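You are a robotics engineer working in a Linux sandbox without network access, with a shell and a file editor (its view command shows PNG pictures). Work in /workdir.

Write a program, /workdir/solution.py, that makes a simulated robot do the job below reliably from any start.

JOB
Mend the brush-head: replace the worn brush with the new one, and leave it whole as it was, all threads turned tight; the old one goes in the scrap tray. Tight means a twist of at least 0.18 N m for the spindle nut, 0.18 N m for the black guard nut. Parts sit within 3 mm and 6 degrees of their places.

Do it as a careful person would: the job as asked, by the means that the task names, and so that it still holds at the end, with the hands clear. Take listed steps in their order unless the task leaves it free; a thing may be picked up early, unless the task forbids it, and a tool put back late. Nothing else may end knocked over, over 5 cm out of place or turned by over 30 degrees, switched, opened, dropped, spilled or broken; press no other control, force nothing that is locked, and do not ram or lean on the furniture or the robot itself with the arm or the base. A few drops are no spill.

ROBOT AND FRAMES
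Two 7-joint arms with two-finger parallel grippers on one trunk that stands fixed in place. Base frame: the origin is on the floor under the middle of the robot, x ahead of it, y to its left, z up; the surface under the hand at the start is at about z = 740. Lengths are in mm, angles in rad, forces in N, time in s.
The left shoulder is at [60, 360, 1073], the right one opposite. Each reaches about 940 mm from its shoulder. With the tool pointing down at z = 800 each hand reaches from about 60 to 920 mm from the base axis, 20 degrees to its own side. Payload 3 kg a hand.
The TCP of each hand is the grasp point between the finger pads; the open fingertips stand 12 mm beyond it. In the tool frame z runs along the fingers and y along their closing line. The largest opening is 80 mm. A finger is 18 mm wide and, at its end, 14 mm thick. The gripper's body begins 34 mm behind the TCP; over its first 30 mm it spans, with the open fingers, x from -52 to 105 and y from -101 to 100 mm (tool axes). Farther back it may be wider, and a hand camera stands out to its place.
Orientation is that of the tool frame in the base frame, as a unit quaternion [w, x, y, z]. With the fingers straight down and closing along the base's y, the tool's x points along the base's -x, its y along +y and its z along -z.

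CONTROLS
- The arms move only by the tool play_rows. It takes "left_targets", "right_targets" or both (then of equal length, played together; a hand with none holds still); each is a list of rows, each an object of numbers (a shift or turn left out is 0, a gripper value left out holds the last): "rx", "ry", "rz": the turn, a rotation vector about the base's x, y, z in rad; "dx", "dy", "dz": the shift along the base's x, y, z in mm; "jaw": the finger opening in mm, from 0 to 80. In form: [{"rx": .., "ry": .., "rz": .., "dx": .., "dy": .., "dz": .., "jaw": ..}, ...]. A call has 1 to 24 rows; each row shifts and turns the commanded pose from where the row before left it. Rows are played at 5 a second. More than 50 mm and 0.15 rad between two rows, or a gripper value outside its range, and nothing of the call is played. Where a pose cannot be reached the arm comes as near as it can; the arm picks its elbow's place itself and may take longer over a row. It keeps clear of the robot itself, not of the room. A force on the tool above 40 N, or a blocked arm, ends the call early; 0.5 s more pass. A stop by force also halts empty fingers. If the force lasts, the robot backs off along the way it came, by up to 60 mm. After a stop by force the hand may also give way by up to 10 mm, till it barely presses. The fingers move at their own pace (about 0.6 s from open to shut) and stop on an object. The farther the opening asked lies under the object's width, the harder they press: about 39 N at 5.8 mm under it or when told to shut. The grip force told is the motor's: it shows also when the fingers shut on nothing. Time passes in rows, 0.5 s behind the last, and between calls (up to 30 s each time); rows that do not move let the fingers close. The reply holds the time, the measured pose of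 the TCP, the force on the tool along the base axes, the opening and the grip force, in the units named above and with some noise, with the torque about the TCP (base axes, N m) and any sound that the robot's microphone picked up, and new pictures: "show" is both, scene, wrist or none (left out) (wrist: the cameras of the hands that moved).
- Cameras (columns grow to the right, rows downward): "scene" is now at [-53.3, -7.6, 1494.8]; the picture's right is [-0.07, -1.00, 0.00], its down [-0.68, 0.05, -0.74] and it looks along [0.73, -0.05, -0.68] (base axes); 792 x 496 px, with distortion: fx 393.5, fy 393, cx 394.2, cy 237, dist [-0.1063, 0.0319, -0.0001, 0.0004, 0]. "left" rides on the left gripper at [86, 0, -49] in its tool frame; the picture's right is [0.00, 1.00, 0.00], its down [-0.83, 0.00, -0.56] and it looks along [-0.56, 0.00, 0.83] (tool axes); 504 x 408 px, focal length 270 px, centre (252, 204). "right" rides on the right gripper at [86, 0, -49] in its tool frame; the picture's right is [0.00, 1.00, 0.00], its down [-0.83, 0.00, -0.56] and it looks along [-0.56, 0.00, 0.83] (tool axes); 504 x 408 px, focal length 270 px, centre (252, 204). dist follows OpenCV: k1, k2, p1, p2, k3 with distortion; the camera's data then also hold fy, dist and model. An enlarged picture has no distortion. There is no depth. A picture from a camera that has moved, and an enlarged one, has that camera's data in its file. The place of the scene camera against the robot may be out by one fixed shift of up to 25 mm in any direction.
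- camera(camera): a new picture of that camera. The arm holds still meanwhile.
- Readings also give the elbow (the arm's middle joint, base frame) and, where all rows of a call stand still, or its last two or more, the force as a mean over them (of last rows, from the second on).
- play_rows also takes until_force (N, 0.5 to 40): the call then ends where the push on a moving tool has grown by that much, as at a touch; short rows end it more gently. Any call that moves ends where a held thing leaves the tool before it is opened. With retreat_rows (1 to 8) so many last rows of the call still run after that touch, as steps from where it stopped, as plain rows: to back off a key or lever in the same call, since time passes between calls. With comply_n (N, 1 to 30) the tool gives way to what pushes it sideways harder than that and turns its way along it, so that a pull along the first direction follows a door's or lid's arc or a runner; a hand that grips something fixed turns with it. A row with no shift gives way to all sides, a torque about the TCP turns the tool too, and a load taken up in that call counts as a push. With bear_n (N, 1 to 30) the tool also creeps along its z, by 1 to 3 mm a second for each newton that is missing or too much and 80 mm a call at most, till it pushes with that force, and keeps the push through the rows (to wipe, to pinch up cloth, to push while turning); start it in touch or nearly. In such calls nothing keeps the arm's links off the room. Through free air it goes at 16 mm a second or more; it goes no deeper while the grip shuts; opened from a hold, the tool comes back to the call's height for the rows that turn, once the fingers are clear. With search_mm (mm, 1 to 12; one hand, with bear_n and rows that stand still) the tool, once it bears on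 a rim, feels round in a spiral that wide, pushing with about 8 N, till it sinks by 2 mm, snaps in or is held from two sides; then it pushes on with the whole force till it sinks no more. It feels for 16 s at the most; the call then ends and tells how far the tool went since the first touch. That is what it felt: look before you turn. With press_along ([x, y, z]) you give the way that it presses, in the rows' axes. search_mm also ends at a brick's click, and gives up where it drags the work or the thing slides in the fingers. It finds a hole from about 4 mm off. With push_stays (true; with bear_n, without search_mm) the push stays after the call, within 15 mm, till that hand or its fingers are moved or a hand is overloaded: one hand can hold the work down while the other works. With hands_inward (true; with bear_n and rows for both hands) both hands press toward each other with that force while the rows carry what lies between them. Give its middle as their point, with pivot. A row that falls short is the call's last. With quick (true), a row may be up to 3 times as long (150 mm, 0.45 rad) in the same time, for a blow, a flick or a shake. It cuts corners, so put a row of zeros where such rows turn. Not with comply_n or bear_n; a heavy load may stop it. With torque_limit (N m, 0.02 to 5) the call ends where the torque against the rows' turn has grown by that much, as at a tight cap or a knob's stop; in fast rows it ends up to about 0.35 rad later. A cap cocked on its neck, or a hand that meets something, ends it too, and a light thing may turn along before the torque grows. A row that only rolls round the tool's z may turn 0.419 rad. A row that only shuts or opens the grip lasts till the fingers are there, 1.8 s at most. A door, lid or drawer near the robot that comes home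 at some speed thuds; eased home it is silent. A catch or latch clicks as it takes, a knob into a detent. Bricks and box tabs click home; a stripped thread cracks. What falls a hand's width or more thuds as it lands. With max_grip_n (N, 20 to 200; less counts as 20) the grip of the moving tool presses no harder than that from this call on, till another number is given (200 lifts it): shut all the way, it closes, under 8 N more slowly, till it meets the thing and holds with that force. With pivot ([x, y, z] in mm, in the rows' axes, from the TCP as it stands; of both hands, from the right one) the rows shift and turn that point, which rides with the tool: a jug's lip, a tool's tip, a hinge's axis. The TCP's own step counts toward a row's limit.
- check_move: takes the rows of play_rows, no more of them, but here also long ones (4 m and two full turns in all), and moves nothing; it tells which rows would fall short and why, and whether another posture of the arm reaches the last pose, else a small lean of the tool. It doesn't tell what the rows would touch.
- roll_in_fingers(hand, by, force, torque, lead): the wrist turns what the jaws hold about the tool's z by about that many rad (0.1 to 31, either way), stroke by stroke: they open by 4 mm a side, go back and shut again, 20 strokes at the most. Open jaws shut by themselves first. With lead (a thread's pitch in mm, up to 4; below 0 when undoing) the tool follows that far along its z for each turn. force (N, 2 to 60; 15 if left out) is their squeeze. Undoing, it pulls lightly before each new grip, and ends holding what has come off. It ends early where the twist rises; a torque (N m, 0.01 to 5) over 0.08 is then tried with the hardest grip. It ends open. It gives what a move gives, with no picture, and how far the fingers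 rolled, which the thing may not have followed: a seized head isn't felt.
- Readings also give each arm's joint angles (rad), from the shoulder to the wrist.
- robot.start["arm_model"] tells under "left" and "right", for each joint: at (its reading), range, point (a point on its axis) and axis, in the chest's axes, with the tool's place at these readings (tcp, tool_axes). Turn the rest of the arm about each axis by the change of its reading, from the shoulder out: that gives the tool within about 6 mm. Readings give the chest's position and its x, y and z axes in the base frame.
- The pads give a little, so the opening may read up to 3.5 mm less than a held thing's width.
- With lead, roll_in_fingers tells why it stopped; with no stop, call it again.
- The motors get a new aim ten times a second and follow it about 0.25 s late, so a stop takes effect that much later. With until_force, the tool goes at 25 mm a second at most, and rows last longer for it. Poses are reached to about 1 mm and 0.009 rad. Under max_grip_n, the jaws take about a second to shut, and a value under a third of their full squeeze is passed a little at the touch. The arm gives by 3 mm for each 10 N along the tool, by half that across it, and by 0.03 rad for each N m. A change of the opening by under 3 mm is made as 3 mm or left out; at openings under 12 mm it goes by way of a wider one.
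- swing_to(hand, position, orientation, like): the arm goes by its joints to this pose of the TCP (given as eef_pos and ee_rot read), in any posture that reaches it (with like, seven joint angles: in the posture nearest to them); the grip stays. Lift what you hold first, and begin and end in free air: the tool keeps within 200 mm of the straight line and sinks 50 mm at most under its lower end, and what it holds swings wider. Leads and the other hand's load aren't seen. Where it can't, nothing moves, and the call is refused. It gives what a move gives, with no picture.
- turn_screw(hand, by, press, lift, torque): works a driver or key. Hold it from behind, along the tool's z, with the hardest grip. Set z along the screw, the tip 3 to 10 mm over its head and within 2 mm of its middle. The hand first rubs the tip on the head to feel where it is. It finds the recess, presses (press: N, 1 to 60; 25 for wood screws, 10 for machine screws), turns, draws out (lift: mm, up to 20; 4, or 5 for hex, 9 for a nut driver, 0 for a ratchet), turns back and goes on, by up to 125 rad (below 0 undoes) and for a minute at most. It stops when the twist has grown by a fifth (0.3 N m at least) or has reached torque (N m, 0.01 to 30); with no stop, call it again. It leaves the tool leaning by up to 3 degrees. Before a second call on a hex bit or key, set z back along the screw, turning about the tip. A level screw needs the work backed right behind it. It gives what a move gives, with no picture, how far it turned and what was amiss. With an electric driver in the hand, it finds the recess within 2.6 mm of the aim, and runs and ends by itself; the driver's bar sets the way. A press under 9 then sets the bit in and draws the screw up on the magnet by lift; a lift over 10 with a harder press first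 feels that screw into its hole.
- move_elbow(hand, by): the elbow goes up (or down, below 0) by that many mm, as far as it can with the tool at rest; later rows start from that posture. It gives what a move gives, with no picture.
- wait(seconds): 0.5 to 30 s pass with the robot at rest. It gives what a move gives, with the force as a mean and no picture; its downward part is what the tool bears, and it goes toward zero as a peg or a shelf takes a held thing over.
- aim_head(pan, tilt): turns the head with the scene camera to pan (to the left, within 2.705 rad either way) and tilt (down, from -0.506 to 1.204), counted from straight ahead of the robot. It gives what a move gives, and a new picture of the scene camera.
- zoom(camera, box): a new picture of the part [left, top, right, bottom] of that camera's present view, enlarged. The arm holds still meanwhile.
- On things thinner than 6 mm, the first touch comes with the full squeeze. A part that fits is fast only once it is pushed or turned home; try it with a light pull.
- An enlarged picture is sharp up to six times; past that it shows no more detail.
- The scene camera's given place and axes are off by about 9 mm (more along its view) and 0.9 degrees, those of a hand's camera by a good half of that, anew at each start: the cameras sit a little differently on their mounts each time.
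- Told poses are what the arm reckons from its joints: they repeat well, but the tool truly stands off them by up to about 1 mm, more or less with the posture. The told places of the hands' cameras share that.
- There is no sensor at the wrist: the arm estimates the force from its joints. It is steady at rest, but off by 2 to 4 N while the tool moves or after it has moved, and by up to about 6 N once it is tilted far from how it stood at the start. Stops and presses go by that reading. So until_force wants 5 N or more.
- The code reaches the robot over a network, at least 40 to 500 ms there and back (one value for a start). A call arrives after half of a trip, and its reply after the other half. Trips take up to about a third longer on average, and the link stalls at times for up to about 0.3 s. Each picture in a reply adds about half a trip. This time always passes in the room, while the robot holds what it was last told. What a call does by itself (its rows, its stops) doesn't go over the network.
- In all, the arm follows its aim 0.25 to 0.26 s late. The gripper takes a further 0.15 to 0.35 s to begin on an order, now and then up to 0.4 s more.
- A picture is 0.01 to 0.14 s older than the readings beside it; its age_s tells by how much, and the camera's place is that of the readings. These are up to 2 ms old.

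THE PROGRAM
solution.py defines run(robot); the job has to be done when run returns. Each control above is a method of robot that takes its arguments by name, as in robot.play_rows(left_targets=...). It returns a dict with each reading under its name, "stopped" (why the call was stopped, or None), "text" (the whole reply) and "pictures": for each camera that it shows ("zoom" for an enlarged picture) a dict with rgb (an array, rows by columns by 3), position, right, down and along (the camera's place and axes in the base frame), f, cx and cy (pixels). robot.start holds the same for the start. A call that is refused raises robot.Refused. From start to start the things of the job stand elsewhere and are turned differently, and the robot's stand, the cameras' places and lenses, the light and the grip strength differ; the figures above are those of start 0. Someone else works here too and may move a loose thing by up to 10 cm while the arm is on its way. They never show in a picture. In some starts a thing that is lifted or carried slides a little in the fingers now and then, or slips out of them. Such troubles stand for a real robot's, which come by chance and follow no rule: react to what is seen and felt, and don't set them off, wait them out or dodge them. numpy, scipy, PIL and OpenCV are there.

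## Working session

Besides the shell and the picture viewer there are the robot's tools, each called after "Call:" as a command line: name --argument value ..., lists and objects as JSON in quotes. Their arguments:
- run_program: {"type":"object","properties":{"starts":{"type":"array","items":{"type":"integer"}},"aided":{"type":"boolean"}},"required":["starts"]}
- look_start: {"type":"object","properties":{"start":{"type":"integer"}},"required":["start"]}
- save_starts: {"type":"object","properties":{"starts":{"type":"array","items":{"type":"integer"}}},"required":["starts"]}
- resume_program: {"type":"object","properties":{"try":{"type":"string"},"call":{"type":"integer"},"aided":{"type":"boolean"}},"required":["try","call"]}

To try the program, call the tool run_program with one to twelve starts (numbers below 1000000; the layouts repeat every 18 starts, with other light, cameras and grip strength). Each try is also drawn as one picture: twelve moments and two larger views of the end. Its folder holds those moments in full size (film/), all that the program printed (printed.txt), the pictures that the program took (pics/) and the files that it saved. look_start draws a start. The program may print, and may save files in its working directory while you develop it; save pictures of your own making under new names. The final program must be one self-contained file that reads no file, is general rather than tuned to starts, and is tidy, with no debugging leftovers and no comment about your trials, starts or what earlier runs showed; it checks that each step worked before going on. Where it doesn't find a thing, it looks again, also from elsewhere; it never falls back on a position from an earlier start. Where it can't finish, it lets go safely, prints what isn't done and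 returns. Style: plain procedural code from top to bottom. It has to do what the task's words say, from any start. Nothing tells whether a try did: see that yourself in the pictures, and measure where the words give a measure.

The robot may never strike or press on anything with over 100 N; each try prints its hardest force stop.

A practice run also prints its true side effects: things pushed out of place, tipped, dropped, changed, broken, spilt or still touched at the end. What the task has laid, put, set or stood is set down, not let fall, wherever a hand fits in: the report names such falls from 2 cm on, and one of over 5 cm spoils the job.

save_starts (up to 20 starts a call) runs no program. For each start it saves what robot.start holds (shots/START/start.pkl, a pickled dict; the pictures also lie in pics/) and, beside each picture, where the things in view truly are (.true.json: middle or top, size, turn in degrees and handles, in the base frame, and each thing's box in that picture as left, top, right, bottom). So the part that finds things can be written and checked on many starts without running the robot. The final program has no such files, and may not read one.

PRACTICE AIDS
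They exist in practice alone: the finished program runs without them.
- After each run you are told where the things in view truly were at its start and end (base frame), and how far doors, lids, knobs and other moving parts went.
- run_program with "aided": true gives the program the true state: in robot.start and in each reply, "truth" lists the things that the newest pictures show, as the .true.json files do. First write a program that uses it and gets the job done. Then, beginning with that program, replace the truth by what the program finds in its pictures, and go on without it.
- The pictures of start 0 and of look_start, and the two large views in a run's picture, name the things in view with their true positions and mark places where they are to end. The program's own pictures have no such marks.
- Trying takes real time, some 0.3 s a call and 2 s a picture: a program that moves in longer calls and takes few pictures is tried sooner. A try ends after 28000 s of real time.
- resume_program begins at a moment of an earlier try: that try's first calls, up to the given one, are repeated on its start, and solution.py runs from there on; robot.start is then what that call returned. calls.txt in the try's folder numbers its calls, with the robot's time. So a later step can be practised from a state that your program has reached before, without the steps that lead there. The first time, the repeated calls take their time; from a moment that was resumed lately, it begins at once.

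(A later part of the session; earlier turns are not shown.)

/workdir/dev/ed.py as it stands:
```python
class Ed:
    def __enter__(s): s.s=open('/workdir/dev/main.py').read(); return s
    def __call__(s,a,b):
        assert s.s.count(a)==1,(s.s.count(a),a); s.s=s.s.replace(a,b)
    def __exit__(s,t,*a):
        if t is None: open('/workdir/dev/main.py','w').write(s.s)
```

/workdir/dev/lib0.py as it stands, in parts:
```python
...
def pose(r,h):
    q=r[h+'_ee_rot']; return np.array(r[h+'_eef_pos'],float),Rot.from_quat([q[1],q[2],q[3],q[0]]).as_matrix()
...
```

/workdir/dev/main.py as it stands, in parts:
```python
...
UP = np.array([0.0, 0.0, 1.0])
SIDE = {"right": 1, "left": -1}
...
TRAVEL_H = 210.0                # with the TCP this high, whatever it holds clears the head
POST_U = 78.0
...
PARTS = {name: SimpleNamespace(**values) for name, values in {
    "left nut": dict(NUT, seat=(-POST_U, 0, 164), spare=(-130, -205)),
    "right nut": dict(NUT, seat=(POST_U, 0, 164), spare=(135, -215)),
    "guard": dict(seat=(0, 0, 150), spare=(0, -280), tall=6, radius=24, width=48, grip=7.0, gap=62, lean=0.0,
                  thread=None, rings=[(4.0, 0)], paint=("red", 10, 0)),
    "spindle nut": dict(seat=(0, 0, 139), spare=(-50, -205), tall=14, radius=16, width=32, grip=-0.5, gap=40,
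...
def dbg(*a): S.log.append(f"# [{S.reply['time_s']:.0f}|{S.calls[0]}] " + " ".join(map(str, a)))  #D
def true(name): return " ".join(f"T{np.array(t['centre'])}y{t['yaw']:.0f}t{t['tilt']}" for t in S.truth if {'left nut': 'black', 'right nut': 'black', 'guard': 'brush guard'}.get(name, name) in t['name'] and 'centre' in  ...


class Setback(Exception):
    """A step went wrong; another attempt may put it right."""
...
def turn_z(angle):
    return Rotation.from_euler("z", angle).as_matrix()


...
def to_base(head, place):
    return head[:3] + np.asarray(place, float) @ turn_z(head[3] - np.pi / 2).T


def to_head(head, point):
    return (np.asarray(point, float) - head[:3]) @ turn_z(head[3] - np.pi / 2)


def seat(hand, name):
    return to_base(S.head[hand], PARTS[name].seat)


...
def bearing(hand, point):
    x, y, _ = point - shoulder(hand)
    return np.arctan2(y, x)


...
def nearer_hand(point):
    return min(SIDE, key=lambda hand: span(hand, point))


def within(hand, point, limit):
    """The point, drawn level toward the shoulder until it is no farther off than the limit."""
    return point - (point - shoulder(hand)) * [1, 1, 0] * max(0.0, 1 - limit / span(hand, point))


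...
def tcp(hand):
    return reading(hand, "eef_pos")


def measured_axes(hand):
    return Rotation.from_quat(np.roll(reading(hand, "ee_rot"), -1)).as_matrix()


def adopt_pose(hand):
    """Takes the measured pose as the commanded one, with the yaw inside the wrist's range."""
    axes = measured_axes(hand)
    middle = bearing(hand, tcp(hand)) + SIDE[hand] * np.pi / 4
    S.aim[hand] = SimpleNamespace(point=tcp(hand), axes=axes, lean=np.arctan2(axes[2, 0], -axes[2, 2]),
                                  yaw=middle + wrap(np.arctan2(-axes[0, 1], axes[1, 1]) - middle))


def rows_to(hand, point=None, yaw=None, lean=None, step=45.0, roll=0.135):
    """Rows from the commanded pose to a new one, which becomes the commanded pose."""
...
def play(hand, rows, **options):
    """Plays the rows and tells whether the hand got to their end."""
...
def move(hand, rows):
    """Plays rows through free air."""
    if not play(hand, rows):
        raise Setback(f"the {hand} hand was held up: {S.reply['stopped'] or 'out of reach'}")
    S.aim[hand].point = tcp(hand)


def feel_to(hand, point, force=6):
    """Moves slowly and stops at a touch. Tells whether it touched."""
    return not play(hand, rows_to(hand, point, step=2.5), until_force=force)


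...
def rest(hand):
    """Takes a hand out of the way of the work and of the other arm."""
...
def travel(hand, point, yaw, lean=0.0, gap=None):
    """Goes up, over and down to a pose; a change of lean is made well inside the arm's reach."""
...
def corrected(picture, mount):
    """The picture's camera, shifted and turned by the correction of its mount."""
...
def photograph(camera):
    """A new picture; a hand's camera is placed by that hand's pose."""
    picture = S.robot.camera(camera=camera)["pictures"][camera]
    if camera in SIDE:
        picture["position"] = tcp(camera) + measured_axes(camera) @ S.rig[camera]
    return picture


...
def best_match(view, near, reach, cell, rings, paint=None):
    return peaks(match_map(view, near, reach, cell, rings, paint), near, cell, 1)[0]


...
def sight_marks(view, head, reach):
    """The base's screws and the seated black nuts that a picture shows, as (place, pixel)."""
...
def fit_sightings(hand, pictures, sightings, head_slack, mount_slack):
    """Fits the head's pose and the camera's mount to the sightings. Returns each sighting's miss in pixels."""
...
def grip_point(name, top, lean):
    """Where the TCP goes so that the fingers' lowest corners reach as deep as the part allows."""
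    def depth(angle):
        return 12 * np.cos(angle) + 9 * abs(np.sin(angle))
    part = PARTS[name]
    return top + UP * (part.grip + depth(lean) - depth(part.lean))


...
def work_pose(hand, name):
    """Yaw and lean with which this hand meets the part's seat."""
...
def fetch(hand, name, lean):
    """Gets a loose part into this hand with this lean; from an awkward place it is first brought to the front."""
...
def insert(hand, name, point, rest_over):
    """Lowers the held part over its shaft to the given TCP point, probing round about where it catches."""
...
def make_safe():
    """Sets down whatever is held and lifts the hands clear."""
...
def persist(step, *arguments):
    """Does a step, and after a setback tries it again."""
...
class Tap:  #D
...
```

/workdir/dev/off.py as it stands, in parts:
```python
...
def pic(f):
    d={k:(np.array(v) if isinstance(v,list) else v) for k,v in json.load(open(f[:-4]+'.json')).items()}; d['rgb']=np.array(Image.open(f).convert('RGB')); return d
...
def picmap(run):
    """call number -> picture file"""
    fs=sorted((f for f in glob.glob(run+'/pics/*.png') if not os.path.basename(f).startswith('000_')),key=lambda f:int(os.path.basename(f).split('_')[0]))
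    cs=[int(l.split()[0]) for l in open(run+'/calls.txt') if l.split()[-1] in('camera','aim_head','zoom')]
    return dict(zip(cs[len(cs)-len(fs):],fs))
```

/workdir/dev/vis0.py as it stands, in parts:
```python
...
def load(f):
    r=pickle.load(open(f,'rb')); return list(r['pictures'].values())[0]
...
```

```bash
cd /workdir; cat > dev/cal3.py <<'E'
from off import *
import re
S=m.S; m.dbg=lambda *a:None
for run in sorted(glob.glob('/workdir/runs/016_*')):
    pm=picmap(run); L=open(run+'/log.txt').read().split('\n'); out=[]
    for l in L:
        g=re.match(r'# \[\d+\|(\d+)\] CAL (\w+) \[([^\]]*)\] \[([^\]]*)\] (\S+) \[([^\]]*)\] (\S+) (\S+)',l)
        if not g: continue
        c=int(g[1]); hand=g[2]; n=len(g[3].split(',')); head=np.array(g[4].split(),float); head[3]=np.radians(float(g[5])); mount=np.array(g[6].split(),float)/[1,1,1,1000,1000,1000]
        pics=[pic(pm[k]) for k in sorted(pm) if k<=c][-n:]
        S.head={hand:head.copy()}; S.mount={hand:mount.copy()}; S.seated=set(m.PARTS)
        for _ in range(2):
            s=[m.sight_marks(m.corrected(p,S.mount[hand]),S.head[hand],3) for p in pics]
            mi=m.fit_sightings(hand,pics,s,[10,10,5,.05],[6,6,8,.01,.01,.01])
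        out.append(f"{hand[0]} rig {g[7]}/{g[8]} z{head[2]:.1f} told {np.sqrt(np.mean(mi**2)):.2f}/{mi.max():.1f} z{S.head[hand][2]:.1f} d{(S.head[hand]-head)[:2]}")
    print(run[-3:],' | '.join(out))
run='/workdir/runs/016_start100'; pm=picmap(run)
for l in open(run+'/log.txt'):
    g=re.match(r'# \[\d+\|(\d+)\] in hand .*\[([^\]]*)\]\s*$',l)
    if g:
        p=pic(pm[int(g[1])]); t=np.array(g[2].split(),float)
        C=np.column_stack([p['right'],p['down'],p['along']]); K=np.array([[0,1,0],[-.8265,0,-.563],[-.563,0,.8265]]).T; R=C@K.T
        print(os.path.basename(pm[int(g[1])]),t,p['position'],p['position']-t-R@[86,0,-49])
E
cd dev; python cal3.py
```

```text
100 l rig 0.36/0.8 z739.9 told 0.31/0.5 z740.1 d[-0.19 -0.  ] | r rig 0.67/1.7 z740.6 told 0.30/0.6 z740.2 d[-0.28 -0.38]
101 l rig 0.6/1.3 z739.4 told 0.63/1.4 z740.1 d[-0.1   0.08] | r rig 0.69/1.7 z739.5 told 0.33/0.6 z739.7 d[-0.28 -0.13]
102 l rig 0.51/1.1 z740.8 told 0.31/0.6 z740.4 d[-0.23 -0.06] | r rig 1.24/3.3 z739.8 told 0.48/1.4 z740.3 d[-0.55 -0.2 ]
103 l rig 0.55/1.0 z740.6 told 0.55/1.2 z740.3 d[ 0.12 -0.21] | r rig 0.56/1.2 z741.3 told 0.77/1.7 z740.0 d[ 0.17 -0.06]
104 r rig 0.51/1.0 z740.8 told 0.42/0.9 z740.5 d[-0.09 -0.05] | l rig 0.63/1.0 z740.4 told 0.36/0.7 z739.8 d[ 0.07 -0.4 ]
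105 l rig 0.44/1.3 z739.6 told 0.26/0.5 z740.0 d[-0.06 -0.15] | r rig 0.7/1.5 z740.1 told 0.33/0.6 z740.1 d[-0.55  0.15]
106 r rig 0.71/1.3 z741.6 told 0.31/0.7 z740.9 d[-0.26 -0.16] | l rig 0.91/2.9 z739.8 told 0.37/0.8 z740.3 d[-0.51 -0.02]
107 r rig 0.47/1.1 z740.0 told 0.35/0.6 z740.0 d[-0.16 -0.14] | l rig 0.57/1.0 z739.4 told 0.43/0.9 z739.5 d[-0.15  0.17]
108 r rig 0.56/1.3 z740.5 told 0.58/1.4 z740.5 d[-0.03  0.08] | l rig 0.41/0.7 z741.7 told 0.47/1.0 z740.5 d[0.02 0.27]
109 l rig 0.72/1.8 z741.1 told 0.57/1.6 z741.1 d[-0.14  0.04] | r rig 0.51/1.1 z740.2 told 0.34/0.7 z740.2 d[-0.36 -0.26]
110 l rig 0.55/1.1 z742.0 told 0.44/1.0 z741.3 d[-0.15 -0.03] | r rig 0.43/0.8 z740.6 told 0.30/0.5 z740.2 d[-0.33 -0.1 ]
111 l rig 0.6/1.5 z740.6 told 0.60/1.2 z739.9 d[ 0.01 -0.06] | r rig 0.39/0.8 z740.6 told 0.68/1.4 z740.4 d[-0.05  0.02]
332_left.png [744.6 249.6 781.2] [659.4 240.2 830.3] [-0.05  0.27 -0.46]
343_left.png [567.7 168.1 784.6] [593.2 174.9 879.5] [ 0.14 -0.54 -0.5 ]
346_left.png [684.5  68.2 949.4] [ 710.3   70.8 1044.5] [-0.03 -0.37 -0.42]
360_left.png [578.9 -44.6 768.7] [605.7 -41.8 863.6] [ 0.49 -0.29 -0.47]
362_left.png [684.3  68.9 950.3] [ 711.4   72.1 1045.2] [ 0.78  0.14 -0.47]
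377_left.png [580.8  55.1 784.7] [607.   57.9 879.8] [ 0.47 -0.46 -0.42]
379_left.png [684.6  67.2 950.5] [ 710.5   70.5 1045.3] [ 0.25 -0.05 -0.74]
397_left.png [481.   -0.9 755.5] [395.8 -10.8 804.1] [ 0.    0.19 -0.74]
399_left.png [684.4  68.1 949. ] [599.5  58.4 997.7] [ 0.4   0.18 -0.54]
416_left.png [475.2  92.7 753.3] [389.9  83.1 801.4] [ 0.2   0.19 -0.8 ]
418_left.png [685.   67.7 949.3] [599.4  58.1 997.8] [-0.1   0.39 -0.37]
479_left.png [408.4  35.9 753.1] [396.9 121.1 802. ] [ 0.14  0.11 -0.29]
481_left.png [685.2  68.7 950.4] [674.9 154.7 998.2] [ 0.59  0.58 -1.  ]
498_right.png [486.  -86.4 754.6] [400.6 -96.3 803.8] [0.15 0.19 0.44]
500_right.png [694.9  -8.5 951.7] [607.9 -18.  999.7] [-1.41  0.43 -0.71]
516_right.png [489.1 -90.2 754.5] [403.8 -99.2 803.7] [-0.07  0.69 -0.19]
518_right.png [695.5  -9.2 950.4] [609.9 -18.2 999.1] [-0.26  0.51 -0.52]
595_left.png [464.5 169.2 754.6] [378.9 159.2 802.5] [-0.07  0.26 -0.86]
597_left.png [675.2 145.  950.1] [589.8 135.1 998.8] [-0.13  0.57 -0.46]
```

```bash
cd /workdir; grep -v picture runs/016_start100/log.txt | sed -n '/take_off left nut/,/take_off right/p' | sed 's/eR=.*F=/F=/; s/ q=\[[^]]*\]//; s/ lean=0//' | grep -E 'n=12|pull|gripped' | cut -c1-170 | head -32; grep -v picture runs/016_start100/log.txt | sed -n '/put_on right nut/,/put_on left/p' | grep '^#' | cut -c1-150 | head -22
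```

```text
# [64|41] gripped left nut 25.9 [-0.04 -0.27  0.06] T[675. 143. 897.]y-83t0 T[693. -12. 897.]y-83t0
[67.3|42] l n=12  at [-76.87  -1.28 164.76] e=[-1.14 -1.27  0.01] yaw=71 F=[-1.4 -1.3 -1.9] Tz=0.01 w=25.5 g=33.6  
[76.8|46] l n=12  at [-77.56  -1.2  165.06] e=[-1.14 -0.57 -0.44] yaw=71 F=[-2.5 -2.4 -2.7] Tz=-0.13 w=25.5 g=32.6  
[87.0|50] l n=12  at [-77.35  -1.12 165.16] e=[-1.04 -0.77 -1.09] yaw=71 F=[-3.2  1.8 -2.8] Tz=-0.03 w=25.5 g=33.3  
[96.8|54] l n=12  at [-77.95  -1.05 166.76] e=[-1.04 -0.17 -0.24] yaw=71 F=[-4.  -1.4 -0.6] Tz=-0.19 w=25.5 g=33.1  
[106.8|58] l n=12  at [-76.69  -1.5  168.36] e=[-1.34 -1.47  0.61] yaw=71 F=[-7.7 -0.8 -0.8] Tz=-0.12 w=25.5 g=32.6  
[117.3|62] l n=12  at [-76.67  -1.3  168.86] e=[-1.14 -1.47  0.36] yaw=71 F=[-7.9 -5.2  0.9] Tz=-0.12 w=25.5 g=33.3  
[127.8|66] l n=12  at [-76.76   0.52 170.56] e=[ 0.66 -1.17  1.31] yaw=71 F=[-8.4 -6.8  2.3] Tz=-0.08 w=25.5 g=33.1  
# [129|67] pull -0.10000000000002274 [-3.3 -8.5 -5.8]
[141.0|72] l n=12  at [-76.01   1.74 172.76] e=[ 1.96 -1.77  2.76] yaw=71 F=[ -6.2 -10.6   5.1] Tz=-0.23 w=26.9 g=33.3  
# [142|73] pull 0.0 [ -4.3 -12.1  -3.4]
[153.4|78] l n=12  at [-76.16   2.16 172.86] e=[ 2.36 -1.57  2.86] yaw=71 F=[ -8.2 -11.    7. ] Tz=-0.21 w=25.2 g=33.1  
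# [154|79] pull 0.0 [ -5.7 -12.1  -0.6]
[166.1|84] l n=12  at [-77.02   1.66 172.06] e=[ 1.76 -0.77  2.06] yaw=71 F=[ -7.  -12.9   6.8] Tz=0.04 w=25.2 g=33.5  
# [167|85] pull 0.0 [ -6.  -14.3   0.1]
[178.8|90] l n=12  at [-78.53   0.83 170.96] e=[0.76 0.63 0.96] yaw=71 F=[ -8.  -13.9   6.3] Tz=-0.04 w=25.2 g=33.0  
# [180|91] pull 0.0 [ -5.8 -14.6  -0.4]
[191.8|96] l n=12  at [-78.45   2.33 170.76] e=[2.26 0.73 0.76] yaw=71 F=[ -6.9 -12.6   6.6] Tz=-0.07 w=25.5 g=32.5  
# [193|97] pull 0.09999999999990905 [ -4.4 -14.3  -0.5]
[205.1|102] l n=12  at [-78.41   2.73 171.46] e=[2.66 0.73 1.46] yaw=71 F=[ -6.2 -13.1   7.8] Tz=-0.18 w=25.2 g=33.4  
# [206|103] pull 0.10000000000002274 [ -4.  -13.9   1.1]
[218.5|109] l n=12  at [-81.33   0.97 167.76] e=[ 0.56  3.43 -2.24] yaw=71 F=[-0.9  0.   1.5] Tz=-0.06 w=25.5 g=33.0  
# [220|110] pull 4.099999999999909 [-0.2  0.6 -3.1]
[229.9|114] l n=12 {'until_force': 6} at [-129.96 -205.93   12.66] e=[-0.92 -0.15  6.66] yaw=-83 F=[-0.1  1.9  1.4] Tz=-0.03 w=25.5 g=33.4 stopped in row 11 (left hand): 
# [911|435] ===== put_on right nut
# [911|435] fetch right right nut 20.0 97.0
# [921|439] pick right nut 0.59 [-0.45  2.67  0.  ] [ 131.11 -215.7    14.  ] 0.0 T[465. 169. 747.]y-105t0 T[487. -86. 747.]y-18t0 [485.93 -86.41 754.
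# [934|446] in hand right nut 0.6 [-1.36  0.58  0.  ] 25.5 T[465. 169. 747.]y-105t0 T[487. -86. 747.]y-17t0 [486.  -86.4 754.6]
# [938|448] refresh right [ 1.28  0.34  0.   -0.04] [0.6 0.9]
# [938|448] in hand right nut 0.44 [-5.03  0.43  0.  ] 25.2 T[465. 169. 747.]y-105t0 T[694.  -8. 941.]y-16t0 [694.9  -8.5 951.7]
# [938|448] SETBACK the right nut has shifted in the fingers
# [946|451] set down right nut [ 1.23 -0.04  2.28]
# [949|453] fetch right right nut 20.0 97.0
# [953|456] pick right nut 0.58 [0.77 0.09 0.  ] [ 134.99 -214.23   14.  ] 0.0 T[465. 169. 747.]y-105t0 T[490. -89. 747.]y74t0 [489.03 -89.66 754.62]
# [966|463] in hand right nut 0.59 [-1.29  0.5   0.  ] 25.2 T[465. 169. 747.]y-105t0 T[488. -90. 747.]y74t0 [489.1 -90.2 754.5]
# [970|465] refresh right [-0.79 -0.67  0.   -0.04] [0.5 0.6]
# [970|465] in hand right nut 0.57 [-0.89  0.33  0.  ] 25.2 T[465. 169. 747.]y-105t0 T[694.  -9. 942.]y74t0 [695.5  -9.2 950.4]
# [977|468] insert right nut 0 6 [-0.36  0.25  2.48] [-1.1 -1.6  1.6]
# [978|469] insert right nut 0 9 [-0.16 -0.05  2.28] [-0.4 -1.6  2.4]
# [982|472] insert right nut 1.4 6 [1.34 0.45 2.98] [-1.  -2.1  2.3]
# [984|473] insert right nut 1.4 9 [1.54 0.45 2.98] [-0.7 -2.1  2. ]
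# [987|476] insert right nut 1.4 6 [0.04 0.45 2.78] [-0.8 -0.2  0.4]
# [989|477] insert right nut 1.4 9 [0.14 0.55 2.88] [-1.3 -1.6  0.6]
# [993|480] insert right nut 1.4 6 [-0.36  1.45  3.18] [-1.9 -1.   1.1]
# [994|481] insert right nut 1.4 9 [-0.16  1.45  3.18] [-1.7 -2.4  1. ]
# [998|484] insert right nut 1.4 6 [-1.06 -0.45  0.18] [-0.8 -2.3  0.2]
```

```bash
cd /workdir; grep -v picture runs/016_start100/log.txt | sed -n '/take_off left nut/,/take_off right/p' | sed 's/ q=\[[^]]*\]//; s/ lean=0//; s/Tz=[^ ]* //; s/ g=.*//; s/{.max_grip_n.: 40}/G/' | sed -n '6,48p' | cut -c1-150; grep -v picture runs/016_start101/log.txt | sed -n '/take_off right nut/,$p' | sed 's/ q=\[[^]]*\]//; s/ lean=-12//; s/Tz=[^ ]* //; s/ g=.*//; s/{.max_grip_n.: 40}/G/' | sed -n '15,46p' | cut -c1-150
```

```text
[62.7|40] l n=11 {'until_force': 6} at [-77.46  -0.3  163.76] e=[-0.24 -0.57 -0.24] yaw=-199 eR=[-4.  3.  0.] F=[-0.2 -0.4  0.1] w=34.3
[64.1|41] l n=1 G at [-77.73  -0.07 164.06] e=[-0.04 -0.27  0.06] yaw=-199 eR=[-2.  2.  0.] F=[ 0.1 -0.7  0.6] w=25.9
# [64|41] gripped left nut 25.9 [-0.04 -0.27  0.06] T[675. 143. 897.]y-83t0 T[693. -12. 897.]y-83t0
[67.3|42] l n=12  at [-76.87  -1.28 164.76] e=[-1.14 -1.27  0.01] yaw=71 eR=[3. 7. 4.] F=[-1.4 -1.3 -1.9] w=25.5
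[68.7|43] l n=1  at [-77.67  -0.38 165.76] e=[-0.34 -0.37  1.01] yaw=71 eR=[ 2. -3. -4.] F=[0.  0.6 0.1] w=34.6
[72.3|44] l n=14  at [-78.22   0.09 164.46] e=[ 0.06  0.23 -0.29] yaw=-199 eR=[-1. -4. -4.] F=[-0.8  0.8  0.3] w=34.6
[73.7|45] l n=1 G at [-77.94  -0.14 164.46] e=[-0.14 -0.07 -0.29] yaw=-199 eR=[-1. -4.  0.] F=[-0.8  0.2  0.1] w=25.5
[76.8|46] l n=12  at [-77.56  -1.2  165.06] e=[-1.14 -0.57 -0.44] yaw=71 eR=[-2.  3.  4.] F=[-2.5 -2.4 -2.7] w=25.5
[78.7|47] l n=1  at [-78.71   0.15 166.06] e=[0.06 0.73 0.56] yaw=71 eR=[-2.  3. -4.] F=[-0.9 -1.3 -0.9] w=34.6
[82.3|48] l n=14  at [-77.31   0.08 164.26] e=[ 0.16 -0.67 -1.24] yaw=-199 eR=[ 1. -4. -6.] F=[0.  0.3 0.6] w=34.6
[83.8|49] l n=1 G at [-77.59   0.32 164.26] e=[ 0.36 -0.37 -1.24] yaw=-199 eR=[ 1. -4. -2.] F=[0.2 0.7 0.3] w=25.5
[87.0|50] l n=12  at [-77.35  -1.12 165.16] e=[-1.04 -0.77 -1.09] yaw=71 eR=[-2.  3.  2.] F=[-3.2  1.8 -2.8] w=25.5
[88.3|51] l n=1  at [-77.15  -0.24 166.56] e=[-0.14 -0.87  0.31] yaw=71 eR=[-2.  3.  2.] F=[ 0.1 -1.1 -1.7] w=34.6
[92.0|52] l n=14  at [-78.48   0.42 166.36] e=[0.36 0.53 0.11] yaw=-199 eR=[ 0.  2. -2.] F=[-0.7  0.   0.6] w=34.6
[93.4|53] l n=1 G at [-78.02   0.07 166.26] e=[0.06 0.03 0.01] yaw=-199 eR=[-1.  4.  0.] F=[-2.3 -1.4  0.7] w=25.5
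[96.8|54] l n=12  at [-77.95  -1.05 166.76] e=[-1.04 -0.17 -0.24] yaw=71 eR=[4. 1. 4.] F=[-4.  -1.4 -0.6] w=25.5
[98.6|55] l n=1  at [-77.95  -1.05 166.76] e=[-1.04 -0.17 -0.24] yaw=71 eR=[4. 1. 9.] F=[-0.3  0.5 -0.9] w=34.6
[102.2|56] l n=14  at [-78.42   0.92 167.56] e=[0.86 0.53 0.56] yaw=-199 eR=[-0. -2. -2.] F=[-0.3 -0.4  0.4] w=34.6
[103.6|57] l n=1 G at [-77.33   0.79 167.26] e=[ 0.86 -0.57  0.26] yaw=-199 eR=[-2. -2.  0.] F=[ 0.2 -2.6 -0.5] w=25.5
[106.8|58] l n=12  at [-76.69  -1.5  168.36] e=[-1.34 -1.47  0.61] yaw=71 eR=[0. 3. 3.] F=[-7.7 -0.8 -0.8] w=25.5
[109.0|59] l n=1  at [-76.71  -1.6  168.26] e=[-1.44 -1.47  0.51] yaw=71 eR=[0. 3. 6.] F=[-0.2  0.2 -1.1] w=34.3
[112.7|60] l n=14  at [-79.39   2.95 168.46] e=[2.76 1.73 0.71] yaw=-199 eR=[-6.  1. -6.] F=[-0.5  0.5 -1.1] w=34.3
[114.0|61] l n=1 G at [-77.79   1.95 167.66] e=[ 1.96  0.03 -0.09] yaw=-199 eR=[-8. -1. -6.] F=[-0.8 -3.8 -1.9] w=25.5
[117.3|62] l n=12  at [-76.67  -1.3  168.86] e=[-1.14 -1.47  0.36] yaw=71 eR=[ 7. 10.  3.] F=[-7.9 -5.2  0.9] w=25.5
[119.6|63] l n=1  at [-76.42  -1.73 168.56] e=[-1.54 -1.77  0.06] yaw=71 eR=[ 8.  6. 12.] F=[-0.4  0.6 -1.4] w=34.3
[123.2|64] l n=14  at [-81.06   4.16 169.46] e=[3.76 3.53 0.96] yaw=-199 eR=[ 0.  0. -6.] F=[-1.4  0.3  1.8] w=34.6
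[124.6|65] l n=1 G at [-77.71   1.84 169.26] e=[ 1.86 -0.07  0.76] yaw=-199 eR=[-2.  2. -4.] F=[-2.6 -5.7 -0.4] w=25.5
[127.8|66] l n=12  at [-76.76   0.52 170.56] e=[ 0.66 -1.17  1.31] yaw=71 eR=[ 6.  9. -8.] F=[-8.4 -6.8  2.3] w=25.5
[128.8|67] l n=1  at [-76.79   0.22 170.46] e=[ 0.36 -1.17 -3.29] yaw=71 eR=[ 6.  9. -4.] F=[-3.3 -8.5 -5.8] w=25.2
# [129|67] pull -0.10000000000002274 [-3.3 -8.5 -5.8]
[129.8|68] l n=1  at [-76.79   0.22 170.46] e=[ 0.36 -1.17  1.21] yaw=71 eR=[ 5. 11. -4.] F=[-8.4 -7.1  2.3] w=25.2
[132.8|69] l n=1  at [-76.92  -1.68 169.56] e=[-1.54 -1.27  0.31] yaw=71 eR=[ 8.  3. -4.] F=[ 0.3 -0.1 -0.7] w=34.3
[136.4|70] l n=14  at [-80.43   5.19 171.96] e=[4.86 3.03 2.71] yaw=-199 eR=[-5. -5. -6.] F=[-0.4 -2.8  2.1] w=35.0
[137.6|71] l n=1 G at [-77.5    3.53 171.36] e=[ 3.56 -0.07  2.11] yaw=-199 eR=[ -6.   3. -12.] F=[-5.9 -6.9  2.2] w=26.9
[141.0|72] l n=12  at [-76.01   1.74 172.76] e=[ 1.96 -1.77  2.76] yaw=71 eR=[ -0.   7. -16.] F=[ -6.2 -10.6   5.1] w=26.9
[142.0|73] l n=1  at [-76.03   1.54 172.76] e=[ 1.76 -1.77 -1.74] yaw=71 eR=[ -0.   7. -16.] F=[ -4.3 -12.1  -3.4] w=26.9
# [142|73] pull 0.0 [ -4.3 -12.1  -3.4]
[142.9|74] l n=1  at [-76.03   1.54 172.66] e=[ 1.76 -1.77  2.66] yaw=71 eR=[ -0.   7. -16.] F=[ -6.6 -11.2   3.7] w=26.9
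[145.2|75] l n=1  at [-76.13  -0.16 171.46] e=[ 0.06 -1.87  1.46] yaw=71 eR=[ -3.  10. -21.] F=[ 0.8  1.1 -1. ] w=33.9
[148.8|76] l n=14  at [-81.64   5.13 172.26] e=[4.66 4.23 2.26] yaw=-199 eR=[ -6.  -1. -12.] F=[-0.3 -5.2  3.4] w=34.6
[150.2|77] l n=1 G at [-77.81   3.47 171.46] e=[3.46 0.23 1.46] yaw=-199 eR=[ -4.  -1. -12.] F=[ -4.6 -10.4   2.2] w=25.2
[153.4|78] l n=12  at [-76.16   2.16 172.86] e=[ 2.36 -1.57  2.86] yaw=71 eR=[ -1.   4. -16.] F=[ -8.2 -11.    7. ] w=25.2
[154.4|79] l n=1  at [-76.16   2.16 172.86] e=[ 2.36 -1.57 -1.64] yaw=71 eR=[ -2.   6. -18.] F=[ -5.7 -12.1  -0.6] w=25.2
[207.7|97] r n=1  at [ 77.66  -0.2  166.68] e=[-0.26  0.29  0.41] yaw=84 eR=[-4.  1.  1.] F=[-0.1  0.  -0.4] w=33.9
[212.2|98] r n=18  at [ 77.88   0.37 166.08] e=[ 0.34  0.19 -0.19] yaw=-36 eR=[1. 1. 2.] F=[ 1.5 -0.6 -1.1] w=33.9
[213.6|99] r n=1 G at [ 77.98   0.35 166.38] e=[0.34 0.09 0.11] yaw=-36 eR=[1. 1. 2.] F=[ 1.5 -0.9 -1.4] w=26.2
[217.7|100] r n=16  at [ 78.51   0.44 166.68] e=[ 0.54 -0.41  0.07] yaw=84 eR=[-5.  5.  7.] F=[ 4.7 -2.5  2.9] w=26.1
[220.1|101] r n=1  at [ 78.41   0.46 166.68] e=[ 0.54 -0.31  0.07] yaw=84 eR=[-3.  9. 10.] F=[1.1 0.5 0.8] w=34.1
[224.6|102] r n=18  at [ 77.26  -1.13 165.78] e=[-1.26  0.49 -0.83] yaw=-36 eR=[5. 1. 3.] F=[ 1.6 -0.2  1.1] w=34.1
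[226.1|103] r n=1 G at [ 77.3   -0.94 166.08] e=[-1.06  0.49 -0.53] yaw=-36 eR=[5. 1. 3.] F=[ 1.6 -0.3  1.5] w=27.1
[230.1|104] r n=16  at [ 79.67   0.09 166.48] e=[ 0.44 -1.61 -0.46] yaw=84 eR=[-1.  6. 10.] F=[ 3.6 -2.2  1.4] w=27.1
[231.9|105] r n=1  at [ 79.57   0.11 166.48] e=[ 0.44 -1.51 -0.46] yaw=84 eR=[-1.  5. 13.] F=[1.8 1.6 0.8] w=34.1
[236.4|106] r n=18  at [ 75.74  -0.1  166.38] e=[-0.56  2.19 -0.56] yaw=-36 eR=[5. 1. 3.] F=[1.1 0.6 0.9] w=34.1
[237.7|107] r n=1 G at [ 76.3   -0.83 165.88] e=[-1.16  1.49 -1.06] yaw=-36 eR=[3. 2. 3.] F=[-3.5 -0.9  0.7] w=25.9
[241.7|108] r n=16  at [ 80.64  -0.11 166.58] e=[ 0.44 -2.61 -0.69] yaw=84 eR=[-9.  2. -2.] F=[-2.3 -9.1  0.2] w=25.3
[243.8|109] r n=1  at [ 80.74  -0.13 166.48] e=[ 0.44 -2.71 -0.79] yaw=84 eR=[-8.  0. -2.] F=[ 1.   0.2 -0.8] w=34.3
[248.3|110] r n=18  at [ 73.34  -0.81 167.08] e=[-1.76  4.39 -0.19] yaw=-36 eR=[ 4. -1.  3.] F=[0.8 1.3 0.9] w=34.3
[249.8|111] r n=1 G at [ 74.42  -1.96 167.18] e=[-2.66  3.09 -0.09] yaw=-36 eR=[ 4. -2.  5.] F=[-4.9 -3.4  0.5] w=25.2
[253.8|112] r n=16  at [ 81.45  -0.18 167.78] e=[ 0.54 -3.41  0.17] yaw=84 eR=[-8.  6. -4.] F=[ -1.7 -13.7   1.5] w=25.2
[256.1|113] r n=1  at [ 81.35  -0.16 167.68] e=[ 0.54 -3.31  0.07] yaw=84 eR=[-5.  3. -5.] F=[ 0.7  0.3 -0.4] w=34.2
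[260.6|114] r n=18  at [ 70.94  -0.1  169.68] e=[-1.56  6.89  2.07] yaw=-36 eR=[ 3. -0. -4.] F=[-1.3 -3.8  4.3] w=34.6
[262.0|115] r n=1 G at [ 72.59  -0.96 168.98] e=[-2.06  5.09  1.37] yaw=-36 eR=[ 2. -2. -1.] F=[-5.4 -7.6  3.7] w=25.2
[266.2|116] r n=16  at [ 80.71   0.69 169.38] e=[ 1.24 -2.51  1.44] yaw=84 eR=[-12.  -3.  -8.] F=[ -2.5 -19.5   4.6] w=25.2
[268.8|117] r n=1  at [ 80.81   0.67 169.08] e=[ 1.24 -2.61  1.14] yaw=84 eR=[-12.  -0.  -8.] F=[ 1.5  0.4 -0.3] w=34.1
[273.2|118] r n=18  at [ 66.27  -1.36 168.78] e=[-3.76 11.19  0.84] yaw=-36 eR=[-0. -3.  1.] F=[-2.4 -0.7  4. ] w=34.4
[274.5|119] r n=1  at [ 78.53   0.54 164.28] e=[ 0.64 -0.41 -3.66] yaw=-36 eR=[2. 3. 2.] F=[ 2.1 -0.2 -0.2] w=34.1
[275.7|120] r n=1 G at [ 77.41   1.49 165.38] e=[ 1.34  0.89 -2.56] yaw=-36 eR=[-0.  2.  2.] F=[ 7.6  5.6 -0.8] w=25.4
[279.7|121] r n=16  at [ 74.6    1.78 165.48] e=[ 1.04  3.69 -2.79] yaw=84 eR=[-8. -0.  3.] F=[ 5.6  8.1 -0.1] w=25.4
[282.0|122] r n=1  at [ 74.57   2.09 165.48] e=[ 1.34  3.79 -2.79] yaw=84 eR=[-9.  1.  4.] F=[ 0.1 -0.8 -0.1] w=34.4
[286.4|123] r n=18  at [ 81.61   0.09 170.28] e=[ 0.84 -3.51  2.01] yaw=-36 eR=[ 8.  1. -1.] F=[4.2 4.9 0.9] w=35.0
[287.9|124] r n=1 G at [ 78.89   0.77 171.38] e=[ 0.94 -0.71  3.11] yaw=-36 eR=[ 7. -3.  1.] F=[7.2 8.9 2.2] w=25.1
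[291.9|125] r n=16  at [ 74.64  -0.48 171.58] e=[-1.16  3.19  2.97] yaw=84 eR=[-2. -3. -2.] F=[ 6.3 17.6  4.8] w=25.1
[294.2|126] r n=1  at [ 73.78   0.32 171.18] e=[-0.56  4.19  2.57] yaw=84 eR=[-4.  2. -4.] F=[1.1 0.4 0.4] w=34.1
[298.7|127] r n=18  at [ 82.27  -0.15 170.28] e=[ 0.74 -4.21  1.67] yaw=-36 eR=[18. -6.  1.] F=[5.1 7.  3.1] w=35.2
[300.1|128] r n=1 G at [ 80.41   0.24 170.78] e=[ 0.74 -2.31  2.17] yaw=-36 eR=[ 7. -9. -1.] F=[ 8.1 12.5  5.2] w=25.1
```

```bash
cd /workdir
cat > /tmp/e1.py <<'E'
import sys; sys.path.insert(0,'/workdir/dev')
from ed import Ed
with Ed() as rep:
    rep('''def photograph(camera):
    """A new picture; a hand's camera is placed by that hand's pose."""
    picture = S.robot.camera(camera=camera)["pictures"][camera]
    if camera in SIDE:
        picture["position"] = tcp(camera) + measured_axes(camera) @ S.rig[camera]
    return picture
''','''def photograph(camera):
    return S.robot.camera(camera=camera)["pictures"][camera]
''')
    rep('''    view = corrected(picture, S.mount[hand])
    score, point = best_match(view, expected, 10, 0.4, part.rings[:2])''','''    view = corrected(dict(picture, position=tcp(hand) + measured_axes(hand) @ S.rig[hand]), S.mount[hand])
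    score, point = best_match(view, expected, 10, 0.4, part.rings[:2])''')
    rep('''    play(hand, [{"jaw": float(gap)}])
    S.aim[hand].point = tcp(hand)
''','''    play(hand, [{"jaw": float(gap)}])
''')
    rep('''    """Plays rows through free air."""
    if not play(hand, rows):
        raise Setback(f"the {hand} hand was held up: {S.reply['stopped'] or 'out of reach'}")
    S.aim[hand].point = tcp(hand)
''','''    """Plays rows through free air and makes up what they miss their end by."""
    goal = S.aim[hand]
    arrived = play(hand, rows)
    if not S.reply["stopped"] and (not arrived or np.linalg.norm(tcp(hand) - goal.point) > 1.8):
        dbg("RESYNC", tcp(hand) - goal.point)  #D
        adopt_pose(hand)
        arrived = play(hand, rows_to(hand, goal.point, goal.yaw, goal.lean))
    if not arrived:
        raise Setback(f"the {hand} hand was held up: {S.reply['stopped'] or 'out of reach'}")
''')
    rep('''def feel_to(hand, point, force=6):
    """Moves slowly and stops at a touch. Tells whether it touched."""
    return not play(hand, rows_to(hand, point, step=2.5), until_force=force)''','''def feel_to(hand, point, force=6, step=2.5):
    """Moves slowly and stops at a touch. Tells whether it touched."""
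    return not play(hand, rows_to(hand, point, step=step), until_force=force)''')
    rep('''    S.seated.remove(name)
    S.held = name
    move(hand, rows_to(hand, np.r_[S.aim[hand].point[:2], S.head[hand][2] + TRAVEL_H], step=12))
''','''    S.seated.remove(name)
    S.held = name
    clear = over_shaft(hand, name, S.aim[hand].point, lean)
    if all(feel_to(hand, clear, 10, step=5) for _ in range(3)):
        raise Setback(f"the {name} sticks on its shaft")
''')
    rep('''    tip = S.head[hand][2] + (159 if part.seat[2] > 145 else 136)
    above = grip_point(name, np.r_[point[:2], tip + part.tall + 10], lean)
    travel(hand, np.r_[point[:2], over[2]], yaw, lean)
    move(hand, rows_to(hand, above, step=20))
''','''    travel(hand, np.r_[point[:2], over[2]], yaw, lean)
    move(hand, rows_to(hand, over_shaft(hand, name, point, lean), step=20))
''')
    rep('''def take_from_head(hand, name):''','''def over_shaft(hand, name, point, lean):
    """The TCP straight above a point at which the held part is just clear of its shaft's tip."""
    part = PARTS[name]
    tip = S.head[hand][2] + (POST_H if part.seat[2] > 145 else SPINDLE_H)
    return grip_point(name, np.r_[point[:2], tip + part.tall + 8], lean)


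def take_from_head(hand, name):''')
    rep('POST_U = 78.0\n','POST_U, POST_H, SPINDLE_H = 78.0, 159.0, 136.0\n')
    rep('''(0, 0, 6, 6, 136, 0),
              (POST_U, 0, 6, 6, 159, 0), (-POST_U, 0, 6, 6, 159, 0),''','''(0, 0, 6, 6, SPINDLE_H, 0),
              (POST_U, 0, 6, 6, POST_H, 0), (-POST_U, 0, 6, 6, POST_H, 0),''')
E
python /tmp/e1.py
cat > dev/exp1.py <<'E'

import json
def where(name, near):
    key={'left nut':'black','right nut':'black','guard':'brush guard'}.get(name,name)
    c=[t for t in S.truth if key in t['name'] and 'centre' in t]
    if key=='black':
        oth=[p for o,p in S.loose.items() if o!=name and o.endswith('t nut')]+[seat('right',o) for o in S.seated if o.endswith('t nut')]
        c=[t for t in c if all(np.linalg.norm(np.array(t['centre'])-p)>16 for p in oth)]
    return min(c,key=lambda t:np.linalg.norm(np.array(t['centre'])-near)) if c else None

def drop(hand,name,rng,recs):
    part=PARTS[name]; head=S.head[hand]; lean=work_pose(hand,name)[1]; lean=max(lean,0)
    spare=np.array({'worn brush':(230,-100),'new brush':(-230,40)}.get(name,part.spare),float)
    a=np.array(part.seat[:2],float); d=(spare-a)/np.linalg.norm(spare-a)
    yaw=head[3]+SIDE[hand]*(np.pi if lean else np.pi/2)
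    travel(hand,within(hand,to_base(head,(*a,210)),830 if lean else 790),yaw,lean)
    n=int(np.ceil(np.linalg.norm(spare-a)/45)); 
    back=rng.random()<0.3
    far=to_base(head,(*spare,210)); here=S.aim[hand].point.copy()
    if back: move(hand,rows_to(hand,far))
    rows=[{'dz':0}]+rows_to(hand,here if back else far,step=rng.uniform(33,45))+[{'dz':0}]
    k=int(rng.integers(1,min(len(rows)-1,5 if lean==0 else 4)))
    if back: k=len(rows)-2-k
    rows[max(k,0)]['jaw']=part.gap+10.0
    S.held=None; play(hand,rows)
    travel(hand,within(hand,to_base(head,(*(a+d*90+[0,-20]),260)),770),head[3],0.0,gap=80)
    photograph(hand); t=where(name,to_base(head,(*a,0)))
    if t is None: rest(hand); photograph('scene'); t=where(name,to_base(head,(*a,0)))
    if t is None: dbg('DROP',name,k,back,'unseen'); return False
    c=np.array(t['centre'],float); p=to_head(head,c)
    tilt=float(t['tilt']); sym=name.endswith('nut') or name=='spacer'
    easy=(tilt<3 or (sym and tilt>177)) and p[2]-part.tall/2<16
    dbg('DROP',name,k,back,p,'tilt',tilt,'yaw',t['yaw'],'easy' if easy else 'HARD')
    S.loose[name]=c+UP*(part.tall/2 if name!='guard' else -1); S.direction[name]=np.radians(t['yaw'])
    if not easy:
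        calls=[S.calls[0]]; h2=nearer_hand(c)
        for y in (-60,20,100,175):
            yy=bearing(h2,c)+SIDE[h2]*np.radians(y)
            travel(h2,within(h2,np.r_[c[:2],head[2]+215]-turn_z(yy)@[20.,0,0],785),yy,0.0,gap=80); photograph(h2); calls.append(S.calls[0])
        recs.append(dict(name=name,truth=t,calls=calls,hands=[hand]+[h2]*4,head={h:v.tolist() for h,v in S.head.items()},mount={h:v.tolist() for h,v in S.mount.items()},seated=sorted(S.seated),loose={o:v.tolist() for o,v in S.loose.items()},direction={o:float(v) for o,v in S.direction.items()},tray=S.tray.tolist()))
        json.dump(recs,open('drops.json','w'))
    return easy

def run(robot):
    S.calls, S.truth, S.log = [0], [], []
    S.robot, S.reply = Tap(robot), robot.start
    S.aim, S.head, S.mount = {}, {}, {hand: np.zeros(6) for hand in SIDE}
    S.seated, S.loose, S.direction = set(PARTS) - {"new brush"}, {}, {}
    S.held = S.grasp = S.tray = None
    S.rig = {hand: (robot.start["pictures"][hand]["position"] - tcp(hand)) @ measured_axes(hand) for hand in SIDE}
    for hand in SIDE: adopt_pose(hand)
    rng=np.random.default_rng(int(robot.start['pictures']['scene']['rgb'].sum())); recs=[]
    try:
        persist(prepare)
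        for name in ["left nut", "right nut", "guard", "spindle nut", "flange", "green brush", "spacer","worn brush","new brush"]:
            hand=nearer_hand(seat('right',name)) if 'n brush' not in name and name!='new brush' or name=='green brush' else ('right' if name=='worn brush' else 'left')
            dbg('=====',name)
            for i in range(3):
                try:
                    if name in S.seated: take_from_head(hand,name)
                    else: fetch(hand,name,max(0,work_pose(hand,name)[1]))
                    if not drop(hand,name,rng,recs): break
                except Setback as e:
                    dbg('SETBACK',e); make_safe()
            if name in S.seated or (name in S.loose and S.loose[name][2]>840): break
    except Setback as e: dbg('GAVE UP',e)
    finally: open("log.txt", "w").write("\n".join(S.log))
E
cat dev/main.py dev/exp1.py > solution.py; python -c "import ast;ast.parse(open('solution.py').read())"; python - <<'E'
import json; print([t for t in json.load(open('/workdir/shots/0/pics/000_scene.true.json'))['things']][:2])
E
```

```text
[{'name': 'new brush', 'centre': [684.0, 192.0, 766.0], 'size': [88.0, 84.0, 28.0], 'yaw': 155.0, 'tilt': 0, 'foot_top_z': [752.0, 780.0], 'box': [276, 245, 311, 274]}, {'name': 'green brush', 'centre': [659.0, -37.0, 840.0], 'size': [88.0, 84.0, 28.0], 'yaw': -93.0, 'tilt': 0, 'foot_top_z': [826.0, 854.0], 'box': [363, 234, 400, 258]}]
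```

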